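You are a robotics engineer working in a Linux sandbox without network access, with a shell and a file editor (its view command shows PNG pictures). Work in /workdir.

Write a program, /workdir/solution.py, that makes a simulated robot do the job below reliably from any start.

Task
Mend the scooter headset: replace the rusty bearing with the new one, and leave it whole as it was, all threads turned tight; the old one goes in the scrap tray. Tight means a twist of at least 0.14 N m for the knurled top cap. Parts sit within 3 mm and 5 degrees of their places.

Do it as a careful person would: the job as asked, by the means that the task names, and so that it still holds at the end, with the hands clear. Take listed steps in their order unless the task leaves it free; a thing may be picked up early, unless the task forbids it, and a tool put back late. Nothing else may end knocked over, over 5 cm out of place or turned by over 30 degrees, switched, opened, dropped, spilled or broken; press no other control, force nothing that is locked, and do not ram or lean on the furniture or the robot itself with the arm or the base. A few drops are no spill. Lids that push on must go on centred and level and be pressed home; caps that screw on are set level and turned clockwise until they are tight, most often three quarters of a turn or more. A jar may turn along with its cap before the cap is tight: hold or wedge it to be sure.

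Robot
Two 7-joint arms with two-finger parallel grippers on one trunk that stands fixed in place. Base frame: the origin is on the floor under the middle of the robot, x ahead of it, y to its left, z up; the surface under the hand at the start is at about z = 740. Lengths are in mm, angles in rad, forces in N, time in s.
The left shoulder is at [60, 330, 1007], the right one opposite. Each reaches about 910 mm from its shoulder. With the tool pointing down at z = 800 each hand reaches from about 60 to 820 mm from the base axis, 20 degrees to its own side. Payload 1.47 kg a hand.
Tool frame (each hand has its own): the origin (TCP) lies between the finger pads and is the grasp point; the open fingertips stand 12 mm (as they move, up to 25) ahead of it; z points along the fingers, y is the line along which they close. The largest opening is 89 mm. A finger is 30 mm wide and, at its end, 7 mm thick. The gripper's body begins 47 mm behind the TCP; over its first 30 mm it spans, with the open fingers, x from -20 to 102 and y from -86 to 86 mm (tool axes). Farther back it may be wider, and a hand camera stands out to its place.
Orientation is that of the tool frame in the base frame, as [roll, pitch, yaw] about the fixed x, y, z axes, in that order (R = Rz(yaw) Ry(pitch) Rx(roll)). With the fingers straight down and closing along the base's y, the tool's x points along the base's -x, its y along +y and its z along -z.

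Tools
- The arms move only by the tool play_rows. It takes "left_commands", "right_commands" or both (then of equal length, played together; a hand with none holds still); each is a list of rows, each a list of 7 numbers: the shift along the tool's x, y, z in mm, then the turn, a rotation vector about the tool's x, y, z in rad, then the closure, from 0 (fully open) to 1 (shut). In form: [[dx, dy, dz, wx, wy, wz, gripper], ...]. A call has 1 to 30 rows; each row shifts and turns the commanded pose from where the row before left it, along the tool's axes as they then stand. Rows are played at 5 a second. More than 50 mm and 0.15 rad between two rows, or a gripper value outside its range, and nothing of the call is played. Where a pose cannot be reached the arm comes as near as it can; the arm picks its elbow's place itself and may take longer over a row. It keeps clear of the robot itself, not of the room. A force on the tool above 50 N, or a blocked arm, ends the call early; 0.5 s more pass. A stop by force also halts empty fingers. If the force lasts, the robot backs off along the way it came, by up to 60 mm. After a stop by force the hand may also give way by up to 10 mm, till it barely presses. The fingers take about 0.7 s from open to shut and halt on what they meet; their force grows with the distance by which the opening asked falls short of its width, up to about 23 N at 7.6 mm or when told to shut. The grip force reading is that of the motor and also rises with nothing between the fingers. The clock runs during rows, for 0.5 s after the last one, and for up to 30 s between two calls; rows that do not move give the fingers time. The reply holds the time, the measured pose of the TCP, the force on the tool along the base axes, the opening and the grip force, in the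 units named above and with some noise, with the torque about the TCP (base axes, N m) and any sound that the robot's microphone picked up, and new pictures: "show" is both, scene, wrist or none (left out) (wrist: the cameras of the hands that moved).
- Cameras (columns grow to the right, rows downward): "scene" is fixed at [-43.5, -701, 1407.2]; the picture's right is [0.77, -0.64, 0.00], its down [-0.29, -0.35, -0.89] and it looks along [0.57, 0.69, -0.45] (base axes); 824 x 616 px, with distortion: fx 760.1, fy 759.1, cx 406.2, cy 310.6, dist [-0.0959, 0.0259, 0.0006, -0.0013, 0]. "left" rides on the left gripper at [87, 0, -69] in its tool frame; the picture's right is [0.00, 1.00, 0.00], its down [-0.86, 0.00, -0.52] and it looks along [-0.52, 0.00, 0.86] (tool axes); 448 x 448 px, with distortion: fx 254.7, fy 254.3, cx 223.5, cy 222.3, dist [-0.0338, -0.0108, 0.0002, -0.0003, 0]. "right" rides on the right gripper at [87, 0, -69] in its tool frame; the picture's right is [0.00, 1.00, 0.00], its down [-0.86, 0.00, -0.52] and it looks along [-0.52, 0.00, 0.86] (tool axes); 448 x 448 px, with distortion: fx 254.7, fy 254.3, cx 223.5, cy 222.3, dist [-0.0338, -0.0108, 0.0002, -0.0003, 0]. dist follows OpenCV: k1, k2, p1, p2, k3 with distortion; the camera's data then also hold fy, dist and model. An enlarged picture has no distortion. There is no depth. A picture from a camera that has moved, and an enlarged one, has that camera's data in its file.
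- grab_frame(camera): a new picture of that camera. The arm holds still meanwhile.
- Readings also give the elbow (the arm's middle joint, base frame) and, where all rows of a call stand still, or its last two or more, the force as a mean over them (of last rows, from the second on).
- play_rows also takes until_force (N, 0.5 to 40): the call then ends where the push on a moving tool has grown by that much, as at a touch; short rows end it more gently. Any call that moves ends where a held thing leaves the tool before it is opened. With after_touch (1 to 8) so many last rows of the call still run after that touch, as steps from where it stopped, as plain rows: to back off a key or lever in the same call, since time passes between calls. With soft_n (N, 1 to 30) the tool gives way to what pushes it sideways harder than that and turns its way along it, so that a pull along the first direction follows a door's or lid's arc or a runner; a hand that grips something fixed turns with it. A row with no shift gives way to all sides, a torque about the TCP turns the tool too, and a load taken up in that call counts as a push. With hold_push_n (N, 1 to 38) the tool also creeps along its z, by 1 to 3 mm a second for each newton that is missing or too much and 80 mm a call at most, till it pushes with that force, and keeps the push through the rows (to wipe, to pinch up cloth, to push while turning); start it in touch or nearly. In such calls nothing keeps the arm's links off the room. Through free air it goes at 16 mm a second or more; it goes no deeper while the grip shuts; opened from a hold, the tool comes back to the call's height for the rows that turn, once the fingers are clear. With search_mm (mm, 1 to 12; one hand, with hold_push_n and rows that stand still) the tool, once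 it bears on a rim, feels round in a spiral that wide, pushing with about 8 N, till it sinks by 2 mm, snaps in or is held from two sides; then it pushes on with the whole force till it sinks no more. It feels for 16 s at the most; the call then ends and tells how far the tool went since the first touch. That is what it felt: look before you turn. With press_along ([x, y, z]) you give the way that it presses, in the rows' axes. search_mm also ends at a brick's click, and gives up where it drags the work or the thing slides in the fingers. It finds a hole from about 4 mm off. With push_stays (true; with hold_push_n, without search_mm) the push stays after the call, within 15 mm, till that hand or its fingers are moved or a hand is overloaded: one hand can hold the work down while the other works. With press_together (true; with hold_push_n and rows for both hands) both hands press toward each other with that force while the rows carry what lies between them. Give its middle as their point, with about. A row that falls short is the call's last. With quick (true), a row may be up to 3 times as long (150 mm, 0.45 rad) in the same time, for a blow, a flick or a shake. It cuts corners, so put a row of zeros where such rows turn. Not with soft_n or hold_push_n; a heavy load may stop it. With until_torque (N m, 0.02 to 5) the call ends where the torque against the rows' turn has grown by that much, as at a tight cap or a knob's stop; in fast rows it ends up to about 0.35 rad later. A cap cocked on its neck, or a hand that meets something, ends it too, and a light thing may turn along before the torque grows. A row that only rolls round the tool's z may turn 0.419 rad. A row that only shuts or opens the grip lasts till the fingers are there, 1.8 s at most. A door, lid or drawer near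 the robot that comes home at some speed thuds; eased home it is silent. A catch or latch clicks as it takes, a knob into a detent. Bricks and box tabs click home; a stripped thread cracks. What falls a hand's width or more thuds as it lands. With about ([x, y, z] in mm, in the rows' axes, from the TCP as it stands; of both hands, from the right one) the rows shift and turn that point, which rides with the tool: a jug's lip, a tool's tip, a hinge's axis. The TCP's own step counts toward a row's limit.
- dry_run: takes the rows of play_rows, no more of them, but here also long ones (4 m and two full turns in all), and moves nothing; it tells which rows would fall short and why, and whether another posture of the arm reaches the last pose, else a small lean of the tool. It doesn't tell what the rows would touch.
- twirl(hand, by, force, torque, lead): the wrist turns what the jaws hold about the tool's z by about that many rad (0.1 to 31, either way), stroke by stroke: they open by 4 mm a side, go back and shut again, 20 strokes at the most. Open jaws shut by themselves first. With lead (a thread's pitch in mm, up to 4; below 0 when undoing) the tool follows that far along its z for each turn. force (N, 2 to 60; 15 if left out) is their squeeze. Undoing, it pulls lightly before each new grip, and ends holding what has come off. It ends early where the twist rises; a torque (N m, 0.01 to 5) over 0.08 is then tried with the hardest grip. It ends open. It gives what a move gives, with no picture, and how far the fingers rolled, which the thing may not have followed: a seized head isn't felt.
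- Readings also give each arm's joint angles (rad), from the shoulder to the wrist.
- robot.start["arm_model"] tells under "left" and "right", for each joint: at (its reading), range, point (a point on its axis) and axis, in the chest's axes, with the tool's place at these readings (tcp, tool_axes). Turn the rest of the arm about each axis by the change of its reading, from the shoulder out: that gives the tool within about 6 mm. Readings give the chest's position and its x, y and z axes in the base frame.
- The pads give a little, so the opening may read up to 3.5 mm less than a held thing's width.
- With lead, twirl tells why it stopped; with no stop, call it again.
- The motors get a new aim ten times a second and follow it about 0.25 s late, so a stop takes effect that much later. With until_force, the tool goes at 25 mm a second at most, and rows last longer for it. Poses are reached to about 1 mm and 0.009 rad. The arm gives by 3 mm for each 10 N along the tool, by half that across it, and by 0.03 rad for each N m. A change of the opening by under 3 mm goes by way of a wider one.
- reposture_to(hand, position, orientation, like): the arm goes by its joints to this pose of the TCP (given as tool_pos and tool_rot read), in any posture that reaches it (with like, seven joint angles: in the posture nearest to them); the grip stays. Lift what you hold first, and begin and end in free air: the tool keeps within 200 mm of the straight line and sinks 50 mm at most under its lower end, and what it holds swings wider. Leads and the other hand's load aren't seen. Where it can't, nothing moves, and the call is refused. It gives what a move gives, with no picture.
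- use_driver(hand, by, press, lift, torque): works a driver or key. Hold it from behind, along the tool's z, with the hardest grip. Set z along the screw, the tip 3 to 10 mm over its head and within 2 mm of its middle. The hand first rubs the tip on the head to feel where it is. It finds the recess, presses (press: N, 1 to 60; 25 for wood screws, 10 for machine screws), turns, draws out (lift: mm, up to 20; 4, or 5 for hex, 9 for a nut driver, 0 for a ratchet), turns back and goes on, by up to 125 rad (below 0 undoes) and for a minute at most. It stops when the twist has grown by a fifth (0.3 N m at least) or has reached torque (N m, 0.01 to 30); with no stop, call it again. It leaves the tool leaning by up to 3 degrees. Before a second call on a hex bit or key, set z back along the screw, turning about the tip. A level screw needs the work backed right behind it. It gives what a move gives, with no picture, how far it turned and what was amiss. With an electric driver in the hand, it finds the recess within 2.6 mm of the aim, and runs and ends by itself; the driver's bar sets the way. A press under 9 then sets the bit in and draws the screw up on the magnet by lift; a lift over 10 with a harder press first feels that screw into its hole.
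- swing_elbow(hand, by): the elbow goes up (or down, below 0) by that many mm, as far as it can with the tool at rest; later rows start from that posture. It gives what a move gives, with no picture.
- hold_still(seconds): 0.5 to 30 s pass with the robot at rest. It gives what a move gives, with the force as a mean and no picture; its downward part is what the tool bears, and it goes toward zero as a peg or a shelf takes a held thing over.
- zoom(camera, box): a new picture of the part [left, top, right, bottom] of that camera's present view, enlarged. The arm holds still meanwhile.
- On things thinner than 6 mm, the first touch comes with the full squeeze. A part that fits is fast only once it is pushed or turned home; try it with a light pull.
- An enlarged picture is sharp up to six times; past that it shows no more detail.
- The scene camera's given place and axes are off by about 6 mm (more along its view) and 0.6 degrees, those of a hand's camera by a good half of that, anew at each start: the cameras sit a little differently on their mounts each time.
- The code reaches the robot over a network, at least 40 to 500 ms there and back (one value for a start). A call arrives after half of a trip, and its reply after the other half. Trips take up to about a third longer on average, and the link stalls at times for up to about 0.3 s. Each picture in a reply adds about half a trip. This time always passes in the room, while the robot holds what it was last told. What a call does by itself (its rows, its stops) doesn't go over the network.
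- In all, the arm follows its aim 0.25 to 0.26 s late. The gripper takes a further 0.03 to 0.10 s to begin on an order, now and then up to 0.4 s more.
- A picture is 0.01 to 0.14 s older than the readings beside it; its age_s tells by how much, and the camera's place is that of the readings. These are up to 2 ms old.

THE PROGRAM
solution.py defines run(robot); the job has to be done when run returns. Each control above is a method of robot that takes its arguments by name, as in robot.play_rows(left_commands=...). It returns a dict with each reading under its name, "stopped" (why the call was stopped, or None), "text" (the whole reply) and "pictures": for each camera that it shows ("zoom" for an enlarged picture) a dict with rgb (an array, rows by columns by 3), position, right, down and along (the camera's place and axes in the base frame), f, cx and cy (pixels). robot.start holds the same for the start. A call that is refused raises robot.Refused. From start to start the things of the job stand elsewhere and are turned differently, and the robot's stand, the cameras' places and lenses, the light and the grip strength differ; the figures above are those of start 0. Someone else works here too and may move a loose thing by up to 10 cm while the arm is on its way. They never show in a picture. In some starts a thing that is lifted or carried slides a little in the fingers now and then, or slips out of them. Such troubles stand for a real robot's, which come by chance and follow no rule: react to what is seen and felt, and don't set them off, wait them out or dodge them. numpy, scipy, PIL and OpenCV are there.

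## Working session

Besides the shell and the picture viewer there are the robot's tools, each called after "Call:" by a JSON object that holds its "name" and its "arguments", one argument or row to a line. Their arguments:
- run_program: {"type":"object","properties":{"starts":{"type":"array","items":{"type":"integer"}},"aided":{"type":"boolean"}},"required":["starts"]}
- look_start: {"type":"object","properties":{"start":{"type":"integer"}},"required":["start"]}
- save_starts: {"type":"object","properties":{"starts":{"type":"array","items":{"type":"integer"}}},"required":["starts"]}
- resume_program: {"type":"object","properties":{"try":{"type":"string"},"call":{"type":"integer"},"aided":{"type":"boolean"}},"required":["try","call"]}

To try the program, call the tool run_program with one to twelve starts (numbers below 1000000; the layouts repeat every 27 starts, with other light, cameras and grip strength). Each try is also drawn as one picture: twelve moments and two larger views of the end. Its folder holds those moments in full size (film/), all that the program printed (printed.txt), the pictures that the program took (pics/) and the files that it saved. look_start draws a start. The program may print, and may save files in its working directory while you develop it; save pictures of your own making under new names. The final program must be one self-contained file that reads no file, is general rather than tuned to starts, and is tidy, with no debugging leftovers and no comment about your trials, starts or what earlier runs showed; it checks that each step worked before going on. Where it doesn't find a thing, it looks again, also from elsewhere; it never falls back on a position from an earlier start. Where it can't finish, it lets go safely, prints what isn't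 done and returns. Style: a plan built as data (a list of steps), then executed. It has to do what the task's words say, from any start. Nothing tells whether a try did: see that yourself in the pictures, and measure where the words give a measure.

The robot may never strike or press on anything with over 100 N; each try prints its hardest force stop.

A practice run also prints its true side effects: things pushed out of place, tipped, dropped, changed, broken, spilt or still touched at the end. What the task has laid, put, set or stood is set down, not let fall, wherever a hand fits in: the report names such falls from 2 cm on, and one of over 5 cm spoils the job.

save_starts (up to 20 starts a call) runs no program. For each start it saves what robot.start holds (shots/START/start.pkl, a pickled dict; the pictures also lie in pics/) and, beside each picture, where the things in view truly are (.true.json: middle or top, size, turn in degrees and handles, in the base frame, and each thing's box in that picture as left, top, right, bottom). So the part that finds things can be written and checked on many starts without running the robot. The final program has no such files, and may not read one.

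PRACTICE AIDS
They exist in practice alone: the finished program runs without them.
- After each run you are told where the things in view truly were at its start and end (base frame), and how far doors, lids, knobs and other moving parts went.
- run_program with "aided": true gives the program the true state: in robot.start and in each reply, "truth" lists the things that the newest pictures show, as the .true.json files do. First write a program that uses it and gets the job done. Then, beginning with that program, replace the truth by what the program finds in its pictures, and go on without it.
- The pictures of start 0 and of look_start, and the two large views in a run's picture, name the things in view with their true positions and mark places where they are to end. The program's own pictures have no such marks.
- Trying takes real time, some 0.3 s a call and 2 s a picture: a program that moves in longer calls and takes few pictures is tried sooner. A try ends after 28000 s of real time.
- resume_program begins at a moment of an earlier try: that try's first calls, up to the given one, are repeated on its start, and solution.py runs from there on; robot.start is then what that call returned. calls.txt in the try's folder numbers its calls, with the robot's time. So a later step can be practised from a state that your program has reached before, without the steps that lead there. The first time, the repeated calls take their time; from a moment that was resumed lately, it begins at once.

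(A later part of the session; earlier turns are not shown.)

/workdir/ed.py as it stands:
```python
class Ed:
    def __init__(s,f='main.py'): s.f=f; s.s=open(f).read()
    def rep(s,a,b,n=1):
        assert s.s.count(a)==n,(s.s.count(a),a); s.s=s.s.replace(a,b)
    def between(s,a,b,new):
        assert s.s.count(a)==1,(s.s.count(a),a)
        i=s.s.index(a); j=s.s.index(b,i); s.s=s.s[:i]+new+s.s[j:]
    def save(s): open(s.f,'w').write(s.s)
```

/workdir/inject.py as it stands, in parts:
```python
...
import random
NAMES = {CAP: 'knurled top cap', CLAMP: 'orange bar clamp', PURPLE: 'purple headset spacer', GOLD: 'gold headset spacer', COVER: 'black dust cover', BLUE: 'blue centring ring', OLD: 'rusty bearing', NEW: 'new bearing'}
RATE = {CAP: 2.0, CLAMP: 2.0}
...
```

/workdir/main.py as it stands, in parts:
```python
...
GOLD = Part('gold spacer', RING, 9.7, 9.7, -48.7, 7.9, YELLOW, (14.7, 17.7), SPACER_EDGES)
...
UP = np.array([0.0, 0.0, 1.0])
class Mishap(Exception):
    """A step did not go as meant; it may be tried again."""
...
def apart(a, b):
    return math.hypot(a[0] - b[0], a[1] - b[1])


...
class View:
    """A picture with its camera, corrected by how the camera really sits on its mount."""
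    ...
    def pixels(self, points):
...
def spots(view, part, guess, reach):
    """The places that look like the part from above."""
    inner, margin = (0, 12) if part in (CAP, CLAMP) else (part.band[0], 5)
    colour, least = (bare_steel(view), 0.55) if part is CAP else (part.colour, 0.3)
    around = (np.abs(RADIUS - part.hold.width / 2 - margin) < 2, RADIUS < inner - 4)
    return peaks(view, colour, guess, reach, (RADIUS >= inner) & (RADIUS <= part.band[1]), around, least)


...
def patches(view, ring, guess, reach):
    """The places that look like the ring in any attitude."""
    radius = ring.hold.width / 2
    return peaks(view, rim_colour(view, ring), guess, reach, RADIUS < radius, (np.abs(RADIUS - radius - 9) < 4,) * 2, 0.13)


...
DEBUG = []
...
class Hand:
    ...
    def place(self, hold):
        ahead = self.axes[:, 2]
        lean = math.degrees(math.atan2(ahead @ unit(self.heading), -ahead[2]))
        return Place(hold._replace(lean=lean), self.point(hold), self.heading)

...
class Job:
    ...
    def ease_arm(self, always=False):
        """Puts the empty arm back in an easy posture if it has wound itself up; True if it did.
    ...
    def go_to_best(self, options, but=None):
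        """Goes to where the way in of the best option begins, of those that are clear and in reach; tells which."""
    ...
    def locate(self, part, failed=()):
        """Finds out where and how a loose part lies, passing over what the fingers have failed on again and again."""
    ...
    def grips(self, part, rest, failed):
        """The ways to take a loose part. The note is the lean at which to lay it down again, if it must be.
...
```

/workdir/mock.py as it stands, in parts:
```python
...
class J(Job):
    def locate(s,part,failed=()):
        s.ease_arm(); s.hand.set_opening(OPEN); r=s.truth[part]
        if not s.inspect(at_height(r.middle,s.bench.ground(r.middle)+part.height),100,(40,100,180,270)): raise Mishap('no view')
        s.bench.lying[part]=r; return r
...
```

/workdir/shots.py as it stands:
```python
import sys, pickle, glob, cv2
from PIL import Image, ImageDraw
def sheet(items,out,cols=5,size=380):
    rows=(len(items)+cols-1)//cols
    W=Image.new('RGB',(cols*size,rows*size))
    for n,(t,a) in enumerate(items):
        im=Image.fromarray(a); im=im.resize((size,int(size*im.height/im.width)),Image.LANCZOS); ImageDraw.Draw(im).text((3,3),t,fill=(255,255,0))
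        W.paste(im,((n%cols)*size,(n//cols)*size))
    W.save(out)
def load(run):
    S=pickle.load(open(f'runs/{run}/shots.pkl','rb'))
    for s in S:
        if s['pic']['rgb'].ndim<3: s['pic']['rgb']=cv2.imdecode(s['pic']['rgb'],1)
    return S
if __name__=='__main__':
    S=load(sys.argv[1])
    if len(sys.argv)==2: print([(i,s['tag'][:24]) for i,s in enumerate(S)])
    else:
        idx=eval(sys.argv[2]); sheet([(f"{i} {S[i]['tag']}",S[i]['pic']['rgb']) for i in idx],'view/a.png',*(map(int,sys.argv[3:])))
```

```bash
cd /workdir; python3 - <<'E'
from ed import Ed
e=Ed()
e.rep("    DEBUG.append(round(score, 2))\n","")
e.rep("\nDEBUG = []\n","\n")
e.rep('''    def locate(self, part, failed=()):
        """Finds out where and how a loose part lies, passing over what the fingers have failed on again and again."""
''','''    def locate(self, part, shunned=()):
        """Finds out where and how a loose part lies, passing over the shunned places."""
''')
e.rep("""                if rest is None or sum(apart(rest.middle, place.point) < 15 for place in failed) > 3:
""","""                if rest is None or any(apart(rest.middle, place) < 20 for place in shunned):
""")
e.rep("""        hand, bench, failed = self.hand, self.bench, []
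        for _ in range(10):
            rest = self.locate(part, failed)
            option = self.go_to_best(self.grips(part, rest, failed), but=part)
            if option is None and self.ease_arm(always=True):
                option = self.go_to_best(self.grips(part, rest, failed), but=part)
            if option is None:
                raise Mishap(f'the {part.name} is out of reach')
""","""        hand, bench, failed, shunned = self.hand, self.bench, [], []
        for _ in range(12):
            rest = self.locate(part, shunned)
            option = self.go_to_best(self.grips(part, rest, failed), but=part)
            if option is None and self.ease_arm(always=True):
                option = self.go_to_best(self.grips(part, rest, failed), but=part)
            if option is None or sum(apart(rest.middle, place.point) < 15 for place in failed) > 3:
                shunned.append(rest.middle)
                continue
""")
e.save()
E
python3 - <<'E'
import numpy as np
from main import *
from shots import load
S=load('024_start110')
n=0
for i,s in enumerate(S):
    T={t['name']:t for t in s['truth'] or []}
    g=T.get('gold headset spacer')
    if g and 790<g['centre'][2]<805 and 'likely' in s['tag']:
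        v=View(s['pic'],s['mount']); c=T['orange bar clamp']['centre']
        perch=np.array([c[0],c[1],792.]); 
        print(i,g['centre'],c,g['tilt'],np.round(v.pixels(np.array(g['centre']))),np.round(spots(v,GOLD,perch+9.7*UP,20),1).tolist(),np.round(patches(v,GOLD,perch+9.7*UP,20),1).tolist()); n+=1
        if n>7: break
E
grep -n "INJECT\|!!!" runs/024_start110/log.txt | cut -c1-120
```

```text
29 [327.0, -265.0, 797.0] [323.0, -254.0, 772.0] 0 [230. 122.] [[328.0, -266.0, 801.7]] [[328.0, -266.0, 801.7]]
31 [327.0, -265.0, 797.0] [323.0, -254.0, 772.0] 0 [122.  37.] [[327.0, -268.0, 801.7]] [[327.0, -267.0, 801.7]]
32 [327.0, -265.0, 797.0] [323.0, -254.0, 772.0] 0 [226. 345.] [[328.0, -265.0, 801.7]] [[328.0, -265.0, 801.7]]
34 [327.0, -265.0, 797.0] [323.0, -254.0, 772.0] 0 [-119.   13.] [] []
35 [327.0, -265.0, 797.0] [323.0, -254.0, 772.0] 0 [-111.  574.] [] []
36 [327.0, -265.0, 797.0] [323.0, -254.0, 772.0] 0 [  -3. -167.] [] []
37 [327.0, -265.0, 797.0] [323.0, -254.0, 772.0] 0 [228. 747.] [] []
38 [327.0, -265.0, 797.0] [323.0, -254.0, 772.0] 0 [-292.  249.] [] []
142:  INJECT call 120 top cap at [140.7, 8.4, 50.6]
144:!!! the top cap slipped in the fingers
279:  INJECT call 229 gold spacer at [148.4, 302.5, 101.1]
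281:!!! the gold spacer slipped in the fingers
362:!!! the gold spacer is not to be found
442:!!! the gold spacer is not to be found
522:!!! the gold spacer is not to be found
607:!!! the gold spacer is not to be found
692:!!! the gold spacer is not to be found
```

```bash
cd /workdir; python3 - <<'E'
from ed import Ed
e=Ed()
e.rep("if apart(top, point) < 15]])","if apart(top, point) < 28]])")
e.rep("perch + part.height * UP, 12)","perch + part.height * UP, 22)")
e.save()
E
sed -i 's/s.ease_arm(); s.hand.set_opening(OPEN); r=s.truth\[part\]/s.ease_arm(); s.hand.set_opening(OPEN); r=s.truth[part]\n        if failed: raise Mishap("out of reach")/' mock.py
export OMP_NUM_THREADS=1; time python3 mock.py "list(range(200,330))" | cut -c1-260
```

```text
Counter({('top cap', 'ok'): 37, ('bar clamp', 'ok'): 36, ('gold spacer', 'ok'): 18, ('dust cover', 'ok'): 17, ('centring ring', 'ok'): 16, ('centring ring', 'out of reach'): 2, ('dust cover', 'out of reach'): 1, ('bar clamp', 'the bar clamp cannot be taken up'
grips Counter({2: 52, 3: 39, 1: 26, 4: 7}) dist [ 812.5 1618.9 2683. ] cpu [ 2.  4. 17.] short 2
202 centring ring out of reach [571.0, 66.0] [-10.0, 81.0] 90 23 0 0 3 3 ['outofreach','outofreach','outofreach']
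228 centring ring out of reach [621.0, 16.0] [-28.0, 92.0] 180 37 0 0 3 4 ['outofreach','outofreach','outofreach']
253 dust cover out of reach [471.0, 16.0] [27.0, 206.0] 0 62 0 0 4 6 ['outofreach','outofreach','outofreach']
285 bar clamp the bar clamp cannot be taken up [471.0, -34.0] [59.0, 142.0] 90 51 29 4576 5 17 [('grip',-15,60,40),('lay',-50,60,[150.0,220.0]),'tofitsaim',('grip',130,20,40),('lay',-25,20,[115.0,120.0]),('grip',155,0,40),('lay',-25,0,[150.0,380.0])]
287 top cap ok [471.0, 16.0] [116.0, 90.0] 180 80 1 1185 1 3 [('grip',0,70,38),('lay',-25,-45,[145.0,-238.0]),('grip',-25,60,38),('lay',-25,19,[148.0,1.0]),('grip',90,20,38)]
300 bar clamp out of reach [471.0, -34.0] [56.0, 229.0] 90 63 0 0 4 4 ['outofreach','outofreach','outofreach']
304 top cap out of reach [521.0, -34.0] [7.0, 143.0] 180 50 0 0 3 2 ['outofreach','outofreach','outofreach']
real	3m0.991s
user	5m55.468s
sys	0m0.155s
```

```bash
cd /workdir; cp main.py main_v5a.py; cat main.py dev.py inject.py > solution.py
```

```text
(no output)
```

Call:
{"name": "run_program", "arguments": {
  "starts": [112,113,114,115,116,117,118,119,120,121,122,123],
  "aided": true
}}

```text
start 112: the program ran to its end; ended at 1146 s after 728 calls; force stops 0; side effects: none; picture: runs/026_start112/film.png
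truly, at the start (base frame, mm): new bearing middle [461.0, 116.0, 766.0], turned -90.0 degrees; black dust cover middle [621.0, -34.0, 993.0], turned -90.0 degrees; gold headset spacer middle [621.0, -34.0, 1004.0], turned -90.0 degrees; purple headset spacer middle [621.0, -34.0, 1013.0], turned -90.0 degrees; orange bar clamp middle [621.0, -39.0, 1038.0], turned -90.0 degrees; knurled top cap middle [621.0, -34.0, 1059.0], turned -90.0 degrees; rusty bearing middle [621.0, -34.0, 981.0], turned -90.0 degrees; scrap tray top [606.0, 176.0, 756.0], turned 90.0 degrees
truly, at the end (base frame, mm): new bearing middle [621.0, -33.0, 981.0], turned -90.0 degrees; black dust cover middle [621.0, -33.0, 993.0], turned 9.0 degrees; gold headset spacer middle [621.0, -33.0, 1004.0], turned -90.0 degrees; purple headset spacer middle [621.0, -33.0, 1013.0], turned -90.0 degrees; orange bar clamp middle [621.0, -39.0, 1038.0], turned -90.0 degrees; knurled top cap middle [621.0, -33.0, 1064.0], turned -43.0 degrees; rusty bearing middle [607.0, 175.0, 760.0], turned -169.0 degrees; scrap tray top [606.0, 176.0, 756.0], turned 90.0 degrees; teal scooter middle [621.0, -243.0, 906.0], turned -90.0 degrees
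  INJECT call 123 top cap at [139.5, -3.7, 49.8]
  ! call 123 t241.0 go<carry_down: the top cap slipped in the fingers
  ! call 357 t597.2 go<bring:centring: the centring ring slipped in the fingers
    locate 363-373 centring ring [92.3,-6.4,4.5] tilt 180 sure False; miss [-0.4,1.5,0.1] {'size': [38.0,37.0,9.0],'tilt': 180,'foot_top_z': [752.0,761.0]}
    locate 379-387 centring ring [92.5,-5.8,4.5] tilt 180 sure False; miss [-0.6,1.0,0.1] {'size': [38.0,37.0,9.0],'tilt': 180,'foot_top_z': [752.0,761.0]}
  INJECT call 398 centring ring at [45.3, -47.3, 220.7]
  ! call 398 t667.1 go<lay_down:centring: the centring ring slipped in the fingers
  INJECT call 450 dust cover at [71.1, 0.1, 331.2]
  ! call 450 t739.5 go<bring:dust: the dust cover slipped in the fingers
    locate 456-463 dust cover [11.6,-11.0,319.0] tilt 90 sure False; miss [53.9,15.1,313.6] {'size': [48.0,48.0,11.0],'tilt': 0,'foot_top_z': [752.0,763.0]}
    locate 471-475 dust cover [16.3,-8.2,319.0] tilt 90 sure False; miss [49.2,12.3,313.6] {'size': [48.0,48.0,11.0],'tilt': 0,'foot_top_z': [752.0,763.0]}
  INJECT call 602 bar clamp at [70.2, -0.3, 338.8]
  ! call 602 t943.1 go<bring:bar: the bar clamp slipped in the fingers
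    locate 608-618 bar clamp [62.6,-81.7,20.0] tilt 180 sure False; miss [0.1,-5.1,-0.4] {'size': [53.0,40.0,40.0],'tilt': 180,'foot_top_z': [752.0,792.0]}
    locate 633-644 bar clamp [191.7,1.2,20.0] tilt 90 sure False; miss [4.0,1.1,0.6] {'size': [53.0,40.0,40.0],'tilt': 90,'foot_top_z': [743.0,798.0]}
    locate 658-663 bar clamp [156.7,73.5,20.0] tilt 0 sure True; miss [-6.1,3.7,-0.4] {'size': [53.0,40.0,40.0],'tilt': 0,'foot_top_z': [752.0,792.0]}
    locate 669-673 bar clamp [157.0,73.7,20.0] tilt 0 sure True; miss [-6.4,3.5,-0.4] {'size': [53.0,40.0,40.0],'tilt': 0,'foot_top_z': [752.0,792.0]}
The headset is mended.
calls 728 pics 91 t 1146.1

start 113: the program ran to its end; ended at 958 s after 614 calls; force stops 0; side effects: none; picture: runs/026_start113/film.png
truly, at the start (base frame, mm): new bearing middle [311.0, 166.0, 766.0], turned -90.0 degrees; black dust cover middle [471.0, 16.0, 993.0], turned -90.0 degrees; gold headset spacer middle [471.0, 16.0, 1004.0], turned -90.0 degrees; purple headset spacer middle [471.0, 16.0, 1013.0], turned -90.0 degrees; orange bar clamp middle [471.0, 11.0, 1038.0], turned -90.0 degrees; knurled top cap middle [471.0, 16.0, 1059.0], turned -90.0 degrees; rusty bearing middle [471.0, 16.0, 981.0], turned -90.0 degrees; scrap tray top [439.0, 169.0, 756.0], turned 10.0 degrees
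truly, at the end (base frame, mm): new bearing middle [471.0, 17.0, 981.0], turned -100.0 degrees; black dust cover middle [470.0, 17.0, 993.0], turned -102.0 degrees; gold headset spacer middle [470.0, 17.0, 1004.0], turned -88.0 degrees; purple headset spacer middle [470.0, 17.0, 1013.0], turned -91.0 degrees; orange bar clamp middle [470.0, 11.0, 1038.0], turned -90.0 degrees; knurled top cap middle [470.0, 17.0, 1064.0], turned -39.0 degrees; rusty bearing middle [439.0, 171.0, 760.0], turned -170.0 degrees; scrap tray top [439.0, 170.0, 756.0], turned 10.0 degrees; teal scooter middle [471.0, -193.0, 906.0], turned -90.0 degrees
  ! call 368 t624.2 go<bring:centring: the centring ring slipped in the fingers
  INJECT call 457 gold spacer at [142.3, 113.0, 100.1]
  ! call 457 t746.1 go<bring:gold: the gold spacer slipped in the fingers
  ! call 482 t779.8 pick_up:gold<take:gold: the gold spacer slipped in the fingers
The headset is mended.
calls 614 pics 74 t 958.2

start 114: the program ran to its end; ended at 1053 s after 644 calls; force stops 0; side effects: none; picture: runs/026_start114/film.png
truly, at the start (base frame, mm): new bearing middle [461.0, 116.0, 766.0], turned -90.0 degrees; black dust cover middle [621.0, -34.0, 993.0], turned -90.0 degrees; gold headset spacer middle [621.0, -34.0, 1004.0], turned -90.0 degrees; purple headset spacer middle [621.0, -34.0, 1013.0], turned -90.0 degrees; orange bar clamp middle [621.0, -39.0, 1038.0], turned -90.0 degrees; knurled top cap middle [621.0, -33.0, 1059.0], turned -90.0 degrees; rusty bearing middle [621.0, -34.0, 981.0], turned -90.0 degrees; scrap tray top [603.0, 105.0, 756.0], turned -168.0 degrees; teal scooter middle [621.0, -243.0, 906.0], turned -90.0 degrees
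truly, at the end (base frame, mm): new bearing middle [622.0, -33.0, 981.0], turned -89.0 degrees; black dust cover middle [621.0, -33.0, 993.0], turned -90.0 degrees; gold headset spacer middle [621.0, -33.0, 1003.0], turned -90.0 degrees; purple headset spacer middle [621.0, -33.0, 1013.0], turned -90.0 degrees; orange bar clamp middle [621.0, -38.0, 1038.0], turned -90.0 degrees; knurled top cap middle [621.0, -33.0, 1064.0], turned -36.0 degrees; rusty bearing middle [603.0, 107.0, 760.0], turned -179.0 degrees; scrap tray top [603.0, 106.0, 756.0], turned -168.0 degrees; teal scooter middle [621.0, -243.0, 906.0], turned -90.0 degrees
  INJECT call 127 top cap at [140.0, -1.6, 316.1]
  ! call 127 t259.8 go<carry_down: the top cap slipped in the fingers
    locate 199-203 bar clamp [151.5,218.8,20.0] tilt 0 sure True; miss [-0.1,7.6,-0.4] {'size': [53.0,40.0,40.0],'tilt': 0,'foot_top_z': [752.0,792.0]}
  INJECT call 291 centring ring at [141.1, 3.5, 100.0]
  ! call 291 t527.2 go<lay_down:centring: the centring ring slipped in the fingers
  INJECT call 368 new bearing at [149.5, -75.3, 50.3]
  ! call 368 t649.2 go<bring:new: the new bearing slipped in the fingers
  INJECT call 429 centring ring at [139.4, -1.0, 190.1]
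  ! call 429 t741.4 go<bring:centring: the centring ring slipped in the fingers
    locate 581-585 bar clamp [151.4,219.1,20.0] tilt 0 sure True; miss [-0.1,7.6,-0.4] {'size': [53.0,40.0,40.0],'tilt': 0,'foot_top_z': [752.0,792.0]}
The headset is mended.
calls 644 pics 85 t 1052.5

start 115: the program ran to its end; ended at 1137 s after 711 calls; force stops 0; side effects: none; picture: runs/026_start115/film.png
truly, at the start (base frame, mm): new bearing middle [461.0, 116.0, 766.0], turned -90.0 degrees; black dust cover middle [621.0, -34.0, 993.0], turned -90.0 degrees; gold headset spacer middle [621.0, -34.0, 1004.0], turned -90.0 degrees; purple headset spacer middle [621.0, -34.0, 1013.0], turned -90.0 degrees; orange bar clamp middle [621.0, -39.0, 1038.0], turned -90.0 degrees; knurled top cap middle [621.0, -34.0, 1059.0], turned -90.0 degrees; rusty bearing middle [621.0, -34.0, 981.0], turned -90.0 degrees; scrap tray top [606.0, 176.0, 756.0], turned 90.0 degrees
truly, at the end (base frame, mm): new bearing middle [621.0, -34.0, 981.0], turned -109.0 degrees; black dust cover middle [621.0, -33.0, 993.0], turned -88.0 degrees; gold headset spacer middle [621.0, -33.0, 1003.0], turned -90.0 degrees; purple headset spacer middle [621.0, -34.0, 1013.0], turned -83.0 degrees; orange bar clamp middle [621.0, -39.0, 1038.0], turned -90.0 degrees; knurled top cap middle [621.0, -33.0, 1064.0], turned -97.0 degrees; rusty bearing middle [607.0, 175.0, 760.0], turned -170.0 degrees; scrap tray top [606.0, 176.0, 756.0], turned 90.0 degrees; teal scooter middle [621.0, -244.0, 906.0], turned -90.0 degrees
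  INJECT call 162 bar clamp at [140.2, 0.4, 241.0]
  ! call 162 t306.2 go<carry_down: the bar clamp slipped in the fingers
    locate 168-175 bar clamp [141.7,-46.0,20.0] tilt 90 sure False; miss [-1.5,0.6,-6.1] {'size': [53.0,40.0,40.0],'tilt': 90,'foot_top_z': [752.0,805.0]}
  INJECT call 344 new bearing at [149.9, -75.3, 50.0]
  ! call 344 t609.2 go<bring:new: the new bearing slipped in the fingers
    locate 350-366 new bearing [155.5,-107.6,14.2] tilt 0 sure False; miss [-1.3,1.3,4.1] {'size': [42.0,42.0,9.0],'tilt': 18,'foot_top_z': [751.0,774.0]}
  INJECT call 568 bar clamp at [138.9, -0.0, 87.6]
  ! call 568 t931.3 go<bring:bar: the bar clamp slipped in the fingers
  INJECT call 626 top cap at [144.7, -112.3, 51.4]
  ! call 626 t1009.5 go<bring:top: the top cap slipped in the fingers
    locate 632-642 top cap [123.0,-102.3,7.0] tilt 180 sure False; miss [-1.5,0.8,-6.1] {'size': [38.0,38.0,26.0],'tilt': 180,'foot_top_z': [752.0,778.0]}
    locate 654-661 top cap [150.3,24.1,17.7] tilt 41 sure False; miss [-0.7,-2.6,5.6] {'size': [38.0,38.0,26.0],'tilt': 41,'foot_top_z': [736.0,791.0]}
The headset is mended.
calls 711 pics 93 t 1136.5

start 116: the program ran to its end; ended at 1023 s after 530 calls; force stops 0; side effects: none; picture: runs/026_start116/film.png
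truly, at the start (base frame, mm): new bearing middle [461.0, 116.0, 766.0], turned -90.0 degrees; black dust cover middle [621.0, -34.0, 993.0], turned -90.0 degrees; gold headset spacer middle [621.0, -34.0, 1004.0], turned -90.0 degrees; purple headset spacer middle [621.0, -34.0, 1013.0], turned -90.0 degrees; orange bar clamp middle [621.0, -39.0, 1038.0], turned -90.0 degrees; knurled top cap middle [621.0, -33.0, 1059.0], turned -90.0 degrees; rusty bearing middle [621.0, -34.0, 981.0], turned -90.0 degrees; scrap tray top [606.0, 176.0, 756.0], turned 90.0 degrees
truly, at the end (base frame, mm): new bearing middle [620.0, -34.0, 981.0], turned -88.0 degrees; black dust cover middle [621.0, -34.0, 993.0], turned -89.0 degrees; gold headset spacer middle [621.0, -34.0, 1004.0], turned -88.0 degrees; purple headset spacer middle [621.0, -34.0, 1013.0], turned -88.0 degrees; orange bar clamp middle [621.0, -39.0, 1038.0], turned -90.0 degrees; knurled top cap middle [621.0, -34.0, 1064.0], turned -40.0 degrees; rusty bearing middle [606.0, 177.0, 760.0], turned -170.0 degrees; scrap tray top [606.0, 176.0, 756.0], turned 90.0 degrees; teal scooter middle [621.0, -244.0, 906.0], turned -90.0 degrees
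  INJECT call 299 new bearing at [141.5, -0.5, 120.6]
  ! call 299 t619.5 go<bring:new: the new bearing slipped in the fingers
    locate 305-309 new bearing [-0.1,-6.9,315.8] tilt 90 sure False; miss [144.2,9.3,311.3] {'size': [42.0,42.0,9.0],'tilt': 0,'foot_top_z': [752.0,761.0]}
The headset is mended.
calls 530 pics 68 t 1022.6

start 117: the program ran to its end; ended at 2310 s after 880 calls; force stops 0; side effects: dust cover on the floor; picture: runs/026_start117/film.png
truly, at the start (base frame, mm): new bearing middle [311.0, 166.0, 766.0], turned -90.0 degrees; black dust cover middle [471.0, 16.0, 993.0], turned -90.0 degrees; gold headset spacer middle [471.0, 16.0, 1004.0], turned -90.0 degrees; purple headset spacer middle [471.0, 16.0, 1013.0], turned -90.0 degrees; orange bar clamp middle [471.0, 11.0, 1038.0], turned -90.0 degrees; knurled top cap middle [471.0, 16.0, 1059.0], turned -90.0 degrees; rusty bearing middle [471.0, 16.0, 981.0], turned -90.0 degrees; scrap tray top [303.0, 22.0, 756.0], turned 103.0 degrees; teal scooter middle [471.0, -194.0, 906.0], turned -90.0 degrees
truly, at the end (base frame, mm): new bearing middle [311.0, 167.0, 766.0], turned -90.0 degrees; blue centring ring middle [471.0, 17.0, 987.0], turned -90.0 degrees; black dust cover middle [852.0, -2461.0, 5.0], turned 120.0 degrees; gold headset spacer middle [316.0, 236.0, 757.0], turned -90.0 degrees; purple headset spacer middle [324.0, -86.0, 757.0], turned -87.0 degrees; orange bar clamp middle [327.0, -372.0, 772.0], turned -90.0 degrees; knurled top cap middle [328.0, -445.0, 765.0], turned -9.0 degrees; rusty bearing middle [471.0, 17.0, 981.0], turned -90.0 degrees; scrap tray top [303.0, 23.0, 756.0], turned 103.0 degrees; teal scooter middle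 [471.0, -193.0, 906.0], turned -90.0 degrees
  INJECT call 126 top cap at [119.2, 268.0, 163.0]
  ! call 126 t286.2 go<carry_down: the top cap slipped in the fingers
  INJECT call 187 bar clamp at [150.2, 380.1, 50.9]
  ! call 187 t398.6 go<lay_down:bar: the bar clamp slipped in the fingers
    locate 193-200 bar clamp [150.5,351.5,20.0] tilt 0 sure True; miss [-0.3,7.4,-0.2] {'size': [53.0,40.0,40.0],'tilt': 0,'foot_top_z': [752.0,792.0]}
  INJECT call 238 purple spacer at [141.8, 259.2, 159.1]
  ! call 238 t497.5 go<carry_down: the purple spacer slipped in the fingers
  INJECT call 305 dust cover at [35.4, 64.7, 339.3]
  ! call 305 t631.9 go<carry_down: the dust cover slipped in the fingers
  ! call 386 t859.5 locate:dust<_told:dust: the dust cover is not to be found
    truth [852.0, -2461.0, 5.0]
    locate 389-469 dust cover [-1.3,-0.5,319.0] tilt 90 sure False; miss [-379.7,2479.8,1065.8] {'size': [48.0,48.0,11.0],'tilt': 0,'foot_top_z': [0.0,11.0]}
  ! call 560 t1400.5 locate:dust<_told:dust: the dust cover is not to be found
    truth [852.0, -2461.0, 5.0]
  ! call 653 t1737.9 locate:dust<_told:dust: the dust cover is not to be found
    truth [852.0, -2461.0, 5.0]
  ! call 746 t2032.5 locate:dust<_told:dust: the dust cover is not to be found
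    truth [852.0, -2461.0, 5.0]
  ! call 874 t2299.0 locate:dust<_told:dust: the dust cover is not to be found
    truth [852.0, -2461.0, 5.0]
Stopped because the dust cover is not to be found. Not done: take off the dust cover; take off the centring ring; put the rusty bearing in the scrap tray; fit the new bearing; fit the centring ring; fit the dust cover; fit the gold spacer; fit the purple spacer; fit the bar clamp; cap
calls 880 pics 187 t 2310.1

start 118: the program ran to its end; ended at 1100 s after 645 calls; force stops 0; side effects: rusty bearing was dropped, not set down; picture: runs/026_start118/film.png
truly, at the start (base frame, mm): new bearing middle [311.0, 166.0, 766.0], turned -90.0 degrees; black dust cover middle [471.0, 16.0, 993.0], turned -90.0 degrees; gold headset spacer middle [471.0, 16.0, 1004.0], turned -90.0 degrees; purple headset spacer middle [471.0, 16.0, 1013.0], turned -90.0 degrees; orange bar clamp middle [471.0, 11.0, 1038.0], turned -90.0 degrees; knurled top cap middle [471.0, 16.0, 1059.0], turned -90.0 degrees; rusty bearing middle [471.0, 16.0, 981.0], turned -90.0 degrees; scrap tray top [437.0, 184.0, 756.0], turned 94.0 degrees; teal scooter middle [471.0, -194.0, 906.0], turned -90.0 degrees
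truly, at the end (base frame, mm): new bearing middle [470.0, 16.0, 981.0], turned -99.0 degrees; black dust cover middle [470.0, 16.0, 993.0], turned -99.0 degrees; gold headset spacer middle [470.0, 16.0, 1003.0], turned -90.0 degrees; purple headset spacer middle [470.0, 16.0, 1013.0], turned -90.0 degrees; orange bar clamp middle [470.0, 10.0, 1038.0], turned -90.0 degrees; knurled top cap middle [470.0, 16.0, 1064.0], turned -43.0 degrees; rusty bearing middle [446.0, 156.0, 760.0], turned -132.0 degrees; scrap tray top [437.0, 183.0, 756.0], turned 94.0 degrees; teal scooter middle [471.0, -194.0, 906.0], turned -90.0 degrees
  INJECT call 211 gold spacer at [139.7, -0.1, 158.0]
  ! call 211 t397.0 go<carry_down: the gold spacer slipped in the fingers
  INJECT call 260 dust cover at [139.9, 0.1, 128.7]
  ! call 260 t484.0 go<carry_down: the dust cover slipped in the fingers
  INJECT call 333 rusty bearing at [59.8, -94.6, 340.6]
  ! call 333 t614.5 go<scrap:rusty: the rusty bearing slipped in the fingers
  INJECT call 542 top cap at [141.0, 0.6, 85.7]
  ! call 542 t942.9 go<bring:top: the top cap slipped in the fingers
    locate 548-552 top cap [-0.2,-0.7,313.0] tilt 180 sure False; miss [141.6,0.7,299.8] {'size': [38.0,38.0,26.0],'tilt': 0,'foot_top_z': [752.0,778.0]}
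    locate 562-566 top cap [0.3,-1.0,313.0] tilt 180 sure False; miss [141.1,1.0,299.8] {'size': [38.0,38.0,26.0],'tilt': 0,'foot_top_z': [752.0,778.0]}
    locate 575-579 top cap [-0.4,-1.0,313.0] tilt 180 sure False; miss [141.7,1.0,299.8] {'size': [38.0,38.0,26.0],'tilt': 0,'foot_top_z': [752.0,778.0]}
    locate 586-590 top cap [-1.1,-1.1,313.0] tilt 180 sure False; miss [142.4,1.1,299.8] {'size': [38.0,38.0,26.0],'tilt': 0,'foot_top_z': [752.0,778.0]}
    locate 600-608 top cap [-0.5,-0.6,313.0] tilt 180 sure False; miss [141.8,0.7,299.8] {'size': [38.0,38.0,26.0],'tilt': 0,'foot_top_z': [752.0,778.0]}
The headset is mended.
calls 645 pics 79 t 1099.4

start 119: the program ran to its end; ended at 1191 s after 678 calls; force stops 0; side effects: none; picture: runs/026_start119/film.png
truly, at the start (base frame, mm): new bearing middle [411.0, 216.0, 766.0], turned -90.0 degrees; black dust cover middle [571.0, 66.0, 993.0], turned -90.0 degrees; gold headset spacer middle [571.0, 66.0, 1004.0], turned -90.0 degrees; purple headset spacer middle [571.0, 66.0, 1013.0], turned -90.0 degrees; orange bar clamp middle [571.0, 61.0, 1038.0], turned -90.0 degrees; knurled top cap middle [571.0, 66.0, 1059.0], turned -90.0 degrees; rusty bearing middle [571.0, 66.0, 981.0], turned -90.0 degrees; scrap tray top [556.0, 276.0, 756.0], turned 90.0 degrees
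truly, at the end (base frame, mm): new bearing middle [572.0, 67.0, 981.0], turned -89.0 degrees; black dust cover middle [571.0, 66.0, 993.0], turned -89.0 degrees; gold headset spacer middle [572.0, 67.0, 1004.0], turned -89.0 degrees; purple headset spacer middle [571.0, 67.0, 1013.0], turned -90.0 degrees; orange bar clamp middle [572.0, 61.0, 1038.0], turned -90.0 degrees; knurled top cap middle [571.0, 67.0, 1064.0], turned -152.0 degrees; rusty bearing middle [557.0, 276.0, 760.0], turned 160.0 degrees; scrap tray top [556.0, 277.0, 756.0], turned 90.0 degrees; teal scooter middle [571.0, -143.0, 906.0], turned -90.0 degrees
  INJECT call 125 top cap at [150.0, 259.9, 51.8]
  ! call 125 t264.4 go<lay_down:top: the top cap slipped in the fingers
    locate 131-138 top cap [154.8,245.3,19.0] tilt 0 sure False; miss [-0.6,-2.3,5.2] {'size': [38.0,38.0,26.0],'tilt': 41,'foot_top_z': [737.0,791.0]}
    locate 153-157 top cap [149.9,-4.1,19.0] tilt 0 sure False; miss [-2.2,-0.8,5.2] {'size': [38.0,38.0,26.0],'tilt': 42,'foot_top_z': [736.0,791.0]}
    locate 172-176 top cap [147.0,0.5,17.7] tilt 41 sure False; miss [-1.3,-1.5,3.9] {'size': [38.0,38.0,26.0],'tilt': 42,'foot_top_z': [736.0,791.0]}
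    locate 254-258 bar clamp [149.7,-240.2,20.0] tilt 0 sure True; miss [-0.1,7.6,-0.6] {'size': [53.0,40.0,40.0],'tilt': 0,'foot_top_z': [752.0,792.0]}
  INJECT call 294 gold spacer at [141.2, -0.7, 122.9]
  ! call 294 t559.6 go<carry_down: the gold spacer slipped in the fingers
  INJECT call 358 centring ring at [163.5, 29.4, 50.1]
  ! call 358 t675.0 go<lay_down:centring: the centring ring slipped in the fingers
  INJECT call 406 rusty bearing at [9.3, -44.1, 340.7]
  ! call 406 t756.5 go<scrap:rusty: the rusty bearing slipped in the fingers
    locate 611-615 bar clamp [150.2,-240.3,20.0] tilt 0 sure True; miss [-0.2,7.7,-0.6] {'size': [53.0,40.0,40.0],'tilt': 0,'foot_top_z': [752.0,792.0]}
The headset is mended.
calls 678 pics 84 t 1191.1

start 120: the program ran to its end; ended at 1263 s after 699 calls; force stops 0; side effects: rusty bearing was dropped, not set down; picture: runs/026_start120/film.png
truly, at the start (base frame, mm): new bearing middle [361.0, 116.0, 766.0], turned -90.0 degrees; black dust cover middle [521.0, -34.0, 993.0], turned -90.0 degrees; gold headset spacer middle [521.0, -34.0, 1004.0], turned -90.0 degrees; purple headset spacer middle [521.0, -34.0, 1013.0], turned -90.0 degrees; orange bar clamp middle [521.0, -39.0, 1038.0], turned -90.0 degrees; knurled top cap middle [521.0, -34.0, 1059.0], turned -90.0 degrees; rusty bearing middle [521.0, -34.0, 981.0], turned -90.0 degrees; scrap tray top [506.0, 176.0, 756.0], turned 90.0 degrees
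truly, at the end (base frame, mm): new bearing middle [521.0, -33.0, 981.0], turned -89.0 degrees; black dust cover middle [522.0, -33.0, 993.0], turned -90.0 degrees; gold headset spacer middle [522.0, -33.0, 1003.0], turned -89.0 degrees; purple headset spacer middle [522.0, -33.0, 1013.0], turned -87.0 degrees; orange bar clamp middle [522.0, -39.0, 1038.0], turned -90.0 degrees; knurled top cap middle [522.0, -33.0, 1064.0], turned -143.0 degrees; rusty bearing middle [510.0, 154.0, 760.0], turned 147.0 degrees; scrap tray top [506.0, 177.0, 756.0], turned 90.0 degrees; teal scooter middle [521.0, -243.0, 906.0], turned -90.0 degrees
  INJECT call 131 top cap at [138.2, 0.3, 49.3]
  ! call 131 t280.8 go<carry_down: the top cap slipped in the fingers
    locate 151-161 top cap [187.5,-65.9,7.0] tilt 180 sure False; miss [1.4,1.5,-6.4] {'size': [38.0,38.0,26.0],'tilt': 180,'foot_top_z': [752.0,778.0]}
    locate 175-182 top cap [150.1,26.0,17.7] tilt 41 sure False; miss [0.3,-1.8,5.3] {'size': [38.0,38.0,26.0],'tilt': 41,'foot_top_z': [737.0,791.0]}
  INJECT call 249 bar clamp at [140.2, 0.1, 242.5]
  ! call 249 t476.9 go<carry_down: the bar clamp slipped in the fingers
    locate 255-265 bar clamp [163.3,-78.9,20.0] tilt 180 sure False; miss [1.3,-4.5,-0.2] {'size': [53.0,40.0,40.0],'tilt': 180,'foot_top_z': [752.0,792.0]}
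    locate 280-287 bar clamp [109.8,-1.0,20.0] tilt 90 sure False; miss [-4.0,1.4,0.8] {'size': [53.0,40.0,40.0],'tilt': 90,'foot_top_z': [743.0,798.0]}
    locate 303-311 bar clamp [151.2,-7.6,20.0] tilt 0 sure True; miss [0.5,7.4,-0.2] {'size': [53.0,40.0,40.0],'tilt': 0,'foot_top_z': [752.0,792.0]}
    locate 326-330 bar clamp [148.7,220.6,20.0] tilt 0 sure True; miss [0.5,7.2,-0.2] {'size': [53.0,40.0,40.0],'tilt': 0,'foot_top_z': [752.0,792.0]}
  INJECT call 343 purple spacer at [140.3, -0.8, 247.3]
  ! call 343 t655.9 go<carry_down: the purple spacer slipped in the fingers
  INJECT call 456 rusty bearing at [58.8, -123.8, 342.5]
  ! call 456 t866.0 go<scrap:rusty: the rusty bearing slipped in the fingers
    locate 636-640 bar clamp [149.5,220.4,20.0] tilt 0 sure True; miss [0.6,7.3,-0.2] {'size': [53.0,40.0,40.0],'tilt': 0,'foot_top_z': [752.0,792.0]}
The headset is mended.
calls 699 pics 84 t 1262.5

start 121: the program ran to its end; ended at 830 s after 499 calls; force stops 0; side effects: none; picture: runs/026_start121/film.png
truly, at the start (base frame, mm): new bearing middle [361.0, 116.0, 766.0], turned -90.0 degrees; black dust cover middle [521.0, -34.0, 993.0], turned -90.0 degrees; gold headset spacer middle [521.0, -34.0, 1004.0], turned -90.0 degrees; purple headset spacer middle [521.0, -34.0, 1013.0], turned -90.0 degrees; orange bar clamp middle [521.0, -39.0, 1038.0], turned -90.0 degrees; knurled top cap middle [521.0, -34.0, 1059.0], turned -90.0 degrees; rusty bearing middle [521.0, -34.0, 981.0], turned -90.0 degrees; scrap tray top [348.0, -30.0, 756.0], turned -131.0 degrees; teal scooter middle [521.0, -244.0, 906.0], turned -90.0 degrees
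truly, at the end (base frame, mm): new bearing middle [521.0, -33.0, 981.0], turned -92.0 degrees; blue centring ring middle [522.0, -33.0, 987.0], turned -65.0 degrees; black dust cover middle [522.0, -33.0, 1052.0], turned -89.0 degrees; gold headset spacer middle [366.0, 185.0, 757.0], turned -90.0 degrees; purple headset spacer middle [376.0, -256.0, 757.0], turned -90.0 degrees; orange bar clamp middle [377.0, -340.0, 772.0], turned -90.0 degrees; knurled top cap middle [377.0, -415.0, 765.0], turned 24.0 degrees; rusty bearing middle [348.0, -28.0, 760.0], turned -91.0 degrees; scrap tray top [348.0, -29.0, 756.0], turned -131.0 degrees; teal scooter middle [521.0, -243.0, 906.0], turned -90.0 degrees
  INJECT call 172 bar clamp at [147.9, 264.2, 51.0]
  ! call 172 t319.2 go<lay_down:bar: the bar clamp slipped in the fingers
    locate 178-188 bar clamp [147.7,233.2,20.0] tilt 0 sure True; miss [0.5,7.4,-0.5] {'size': [53.0,40.0,40.0],'tilt': 0,'foot_top_z': [752.0,792.0]}
    locate 204-208 bar clamp [149.9,298.4,20.0] tilt 0 sure True; miss [0.5,7.0,-0.5] {'size': [53.0,40.0,40.0],'tilt': 0,'foot_top_z': [752.0,792.0]}
  INJECT call 408 dust cover at [1.0, -0.1, 312.8]
  ! call 408 t699.8 thread_on:dust<bring:dust: the dust cover slipped in the fingers
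  ! call 430 t728.8 pull_off:dust<take:dust: the fingers did not close on the dust cover
  ! call 445 t750.9 pull_off:dust<take:dust: the fingers did not close on the dust cover
  ! call 463 t776.5 pull_off:dust<take:dust: the fingers did not close on the dust cover
  ! call 478 t798.6 pull_off:dust<take:dust: the fingers did not close on the dust cover
  ! call 494 t821.9 pull_off:dust<take:dust: the fingers did not close on the dust cover
Stopped because the fingers did not close on the dust cover. Not done: fit the dust cover; fit the gold spacer; fit the purple spacer; fit the bar clamp; cap
calls 499 pics 55 t 829.5

start 122: the program ran to its end; ended at 1342 s after 805 calls; force stops 0; side effects: none; picture: runs/026_start122/film.png
truly, at the start (base frame, mm): new bearing middle [411.0, 116.0, 766.0], turned -90.0 degrees; black dust cover middle [571.0, -34.0, 993.0], turned -90.0 degrees; gold headset spacer middle [571.0, -34.0, 1004.0], turned -90.0 degrees; purple headset spacer middle [571.0, -34.0, 1013.0], turned -90.0 degrees; orange bar clamp middle [571.0, -39.0, 1038.0], turned -90.0 degrees; knurled top cap middle [571.0, -34.0, 1059.0], turned -90.0 degrees; rusty bearing middle [571.0, -34.0, 981.0], turned -90.0 degrees; scrap tray top [550.0, 112.0, 756.0], turned 159.0 degrees
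truly, at the end (base frame, mm): new bearing middle [571.0, -34.0, 981.0], turned -88.0 degrees; black dust cover middle [571.0, -35.0, 993.0], turned -91.0 degrees; gold headset spacer middle [571.0, -34.0, 1003.0], turned -90.0 degrees; purple headset spacer middle [571.0, -34.0, 1013.0], turned -90.0 degrees; orange bar clamp middle [570.0, -39.0, 1038.0], turned -91.0 degrees; knurled top cap middle [570.0, -34.0, 1064.0], turned -8.0 degrees; rusty bearing middle [551.0, 114.0, 760.0], turned -141.0 degrees; scrap tray top [550.0, 112.0, 756.0], turned 159.0 degrees; teal scooter middle [571.0, -244.0, 906.0], turned -90.0 degrees
  INJECT call 128 top cap at [140.0, 0.2, 240.0]
  ! call 128 t257.3 go<carry_down: the top cap slipped in the fingers
    locate 134-220 top cap [131.9,14.3,17.7] tilt 41 sure False; miss [1.3,-3.6,5.2] {'size': [38.0,38.0,26.0],'tilt': 41,'foot_top_z': [740.0,788.0]}
  INJECT call 384 centring ring at [141.3, 0.5, 123.8]
  ! call 384 t715.9 go<carry_down: the centring ring slipped in the fingers
  ! call 423 t778.3 lift_off:rusty<pull_off:rusty: the rusty bearing slipped in the fingers
  INJECT call 638 bar clamp at [147.2, -172.8, 54.4]
  ! call 638 t1097.3 go<bring:bar: the bar clamp slipped in the fingers
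  INJECT call 699 top cap at [104.4, -1.2, 335.6]
  ! call 699 t1186.1 go<bring:top: the top cap slipped in the fingers
    locate 705-709 top cap [-1.0,-1.1,313.0] tilt 180 sure False; miss [101.2,2.4,300.0] {'size': [38.0,38.0,26.0],'tilt': 0,'foot_top_z': [752.0,778.0]}
    locate 719-723 top cap [-0.4,-1.4,313.0] tilt 180 sure False; miss [100.6,2.7,300.0] {'size': [38.0,38.0,26.0],'tilt': 0,'foot_top_z': [752.0,778.0]}
    locate 733-737 top cap [-0.2,-1.6,313.0] tilt 180 sure False; miss [100.4,2.9,300.0] {'size': [38.0,38.0,26.0],'tilt': 0,'foot_top_z': [752.0,778.0]}
    locate 747-751 top cap [-0.5,-1.5,313.0] tilt 180 sure False; miss [100.6,2.8,300.0] {'size': [38.0,38.0,26.0],'tilt': 0,'foot_top_z': [752.0,778.0]}
    locate 759-767 top cap [-0.2,-1.5,313.0] tilt 180 sure False; miss [100.4,2.8,300.0] {'size': [38.0,38.0,26.0],'tilt': 0,'foot_top_z': [752.0,778.0]}
The headset is mended.
calls 805 pics 117 t 1341.4

start 123: the program ran to its end; ended at 913 s after 559 calls; force stops 0; side effects: none; picture: runs/026_start123/film.png
truly, at the start (base frame, mm): new bearing middle [461.0, 116.0, 766.0], turned -90.0 degrees; black dust cover middle [621.0, -34.0, 993.0], turned -90.0 degrees; gold headset spacer middle [621.0, -34.0, 1004.0], turned -90.0 degrees; purple headset spacer middle [621.0, -34.0, 1013.0], turned -90.0 degrees; orange bar clamp middle [621.0, -39.0, 1038.0], turned -90.0 degrees; knurled top cap middle [621.0, -33.0, 1059.0], turned -90.0 degrees; rusty bearing middle [621.0, -34.0, 981.0], turned -90.0 degrees; scrap tray top [623.0, 102.0, 756.0], turned 173.0 degrees
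truly, at the end (base frame, mm): new bearing middle [622.0, -33.0, 981.0], turned -91.0 degrees; black dust cover middle [621.0, -32.0, 993.0], turned -92.0 degrees; gold headset spacer middle [621.0, -33.0, 1003.0], turned -91.0 degrees; purple headset spacer middle [621.0, -33.0, 1013.0], turned -93.0 degrees; orange bar clamp middle [621.0, -39.0, 1038.0], turned -90.0 degrees; knurled top cap middle [621.0, -33.0, 1064.0], turned -43.0 degrees; rusty bearing middle [623.0, 102.0, 760.0], turned -175.0 degrees; scrap tray top [623.0, 103.0, 756.0], turned 173.0 degrees; teal scooter middle [621.0, -243.0, 906.0], turned -90.0 degrees
  INJECT call 192 purple spacer at [139.7, -0.2, 122.2]
  ! call 192 t355.9 go<carry_down: the purple spacer slipped in the fingers
  INJECT call 405 gold spacer at [144.9, 60.0, 50.0]
  ! call 405 t694.1 go<bring:gold: the gold spacer slipped in the fingers
  INJECT call 488 bar clamp at [142.9, -69.1, 55.1]
  ! call 488 t813.3 go<bring:bar: the bar clamp slipped in the fingers
    locate 494-504 bar clamp [142.9,-95.3,20.0] tilt 0 sure True; miss [0.7,7.1,-0.0] {'size': [53.0,40.0,40.0],'tilt': 0,'foot_top_z': [752.0,792.0]}
The headset is mended.
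calls 559 pics 75 t 912.9
```

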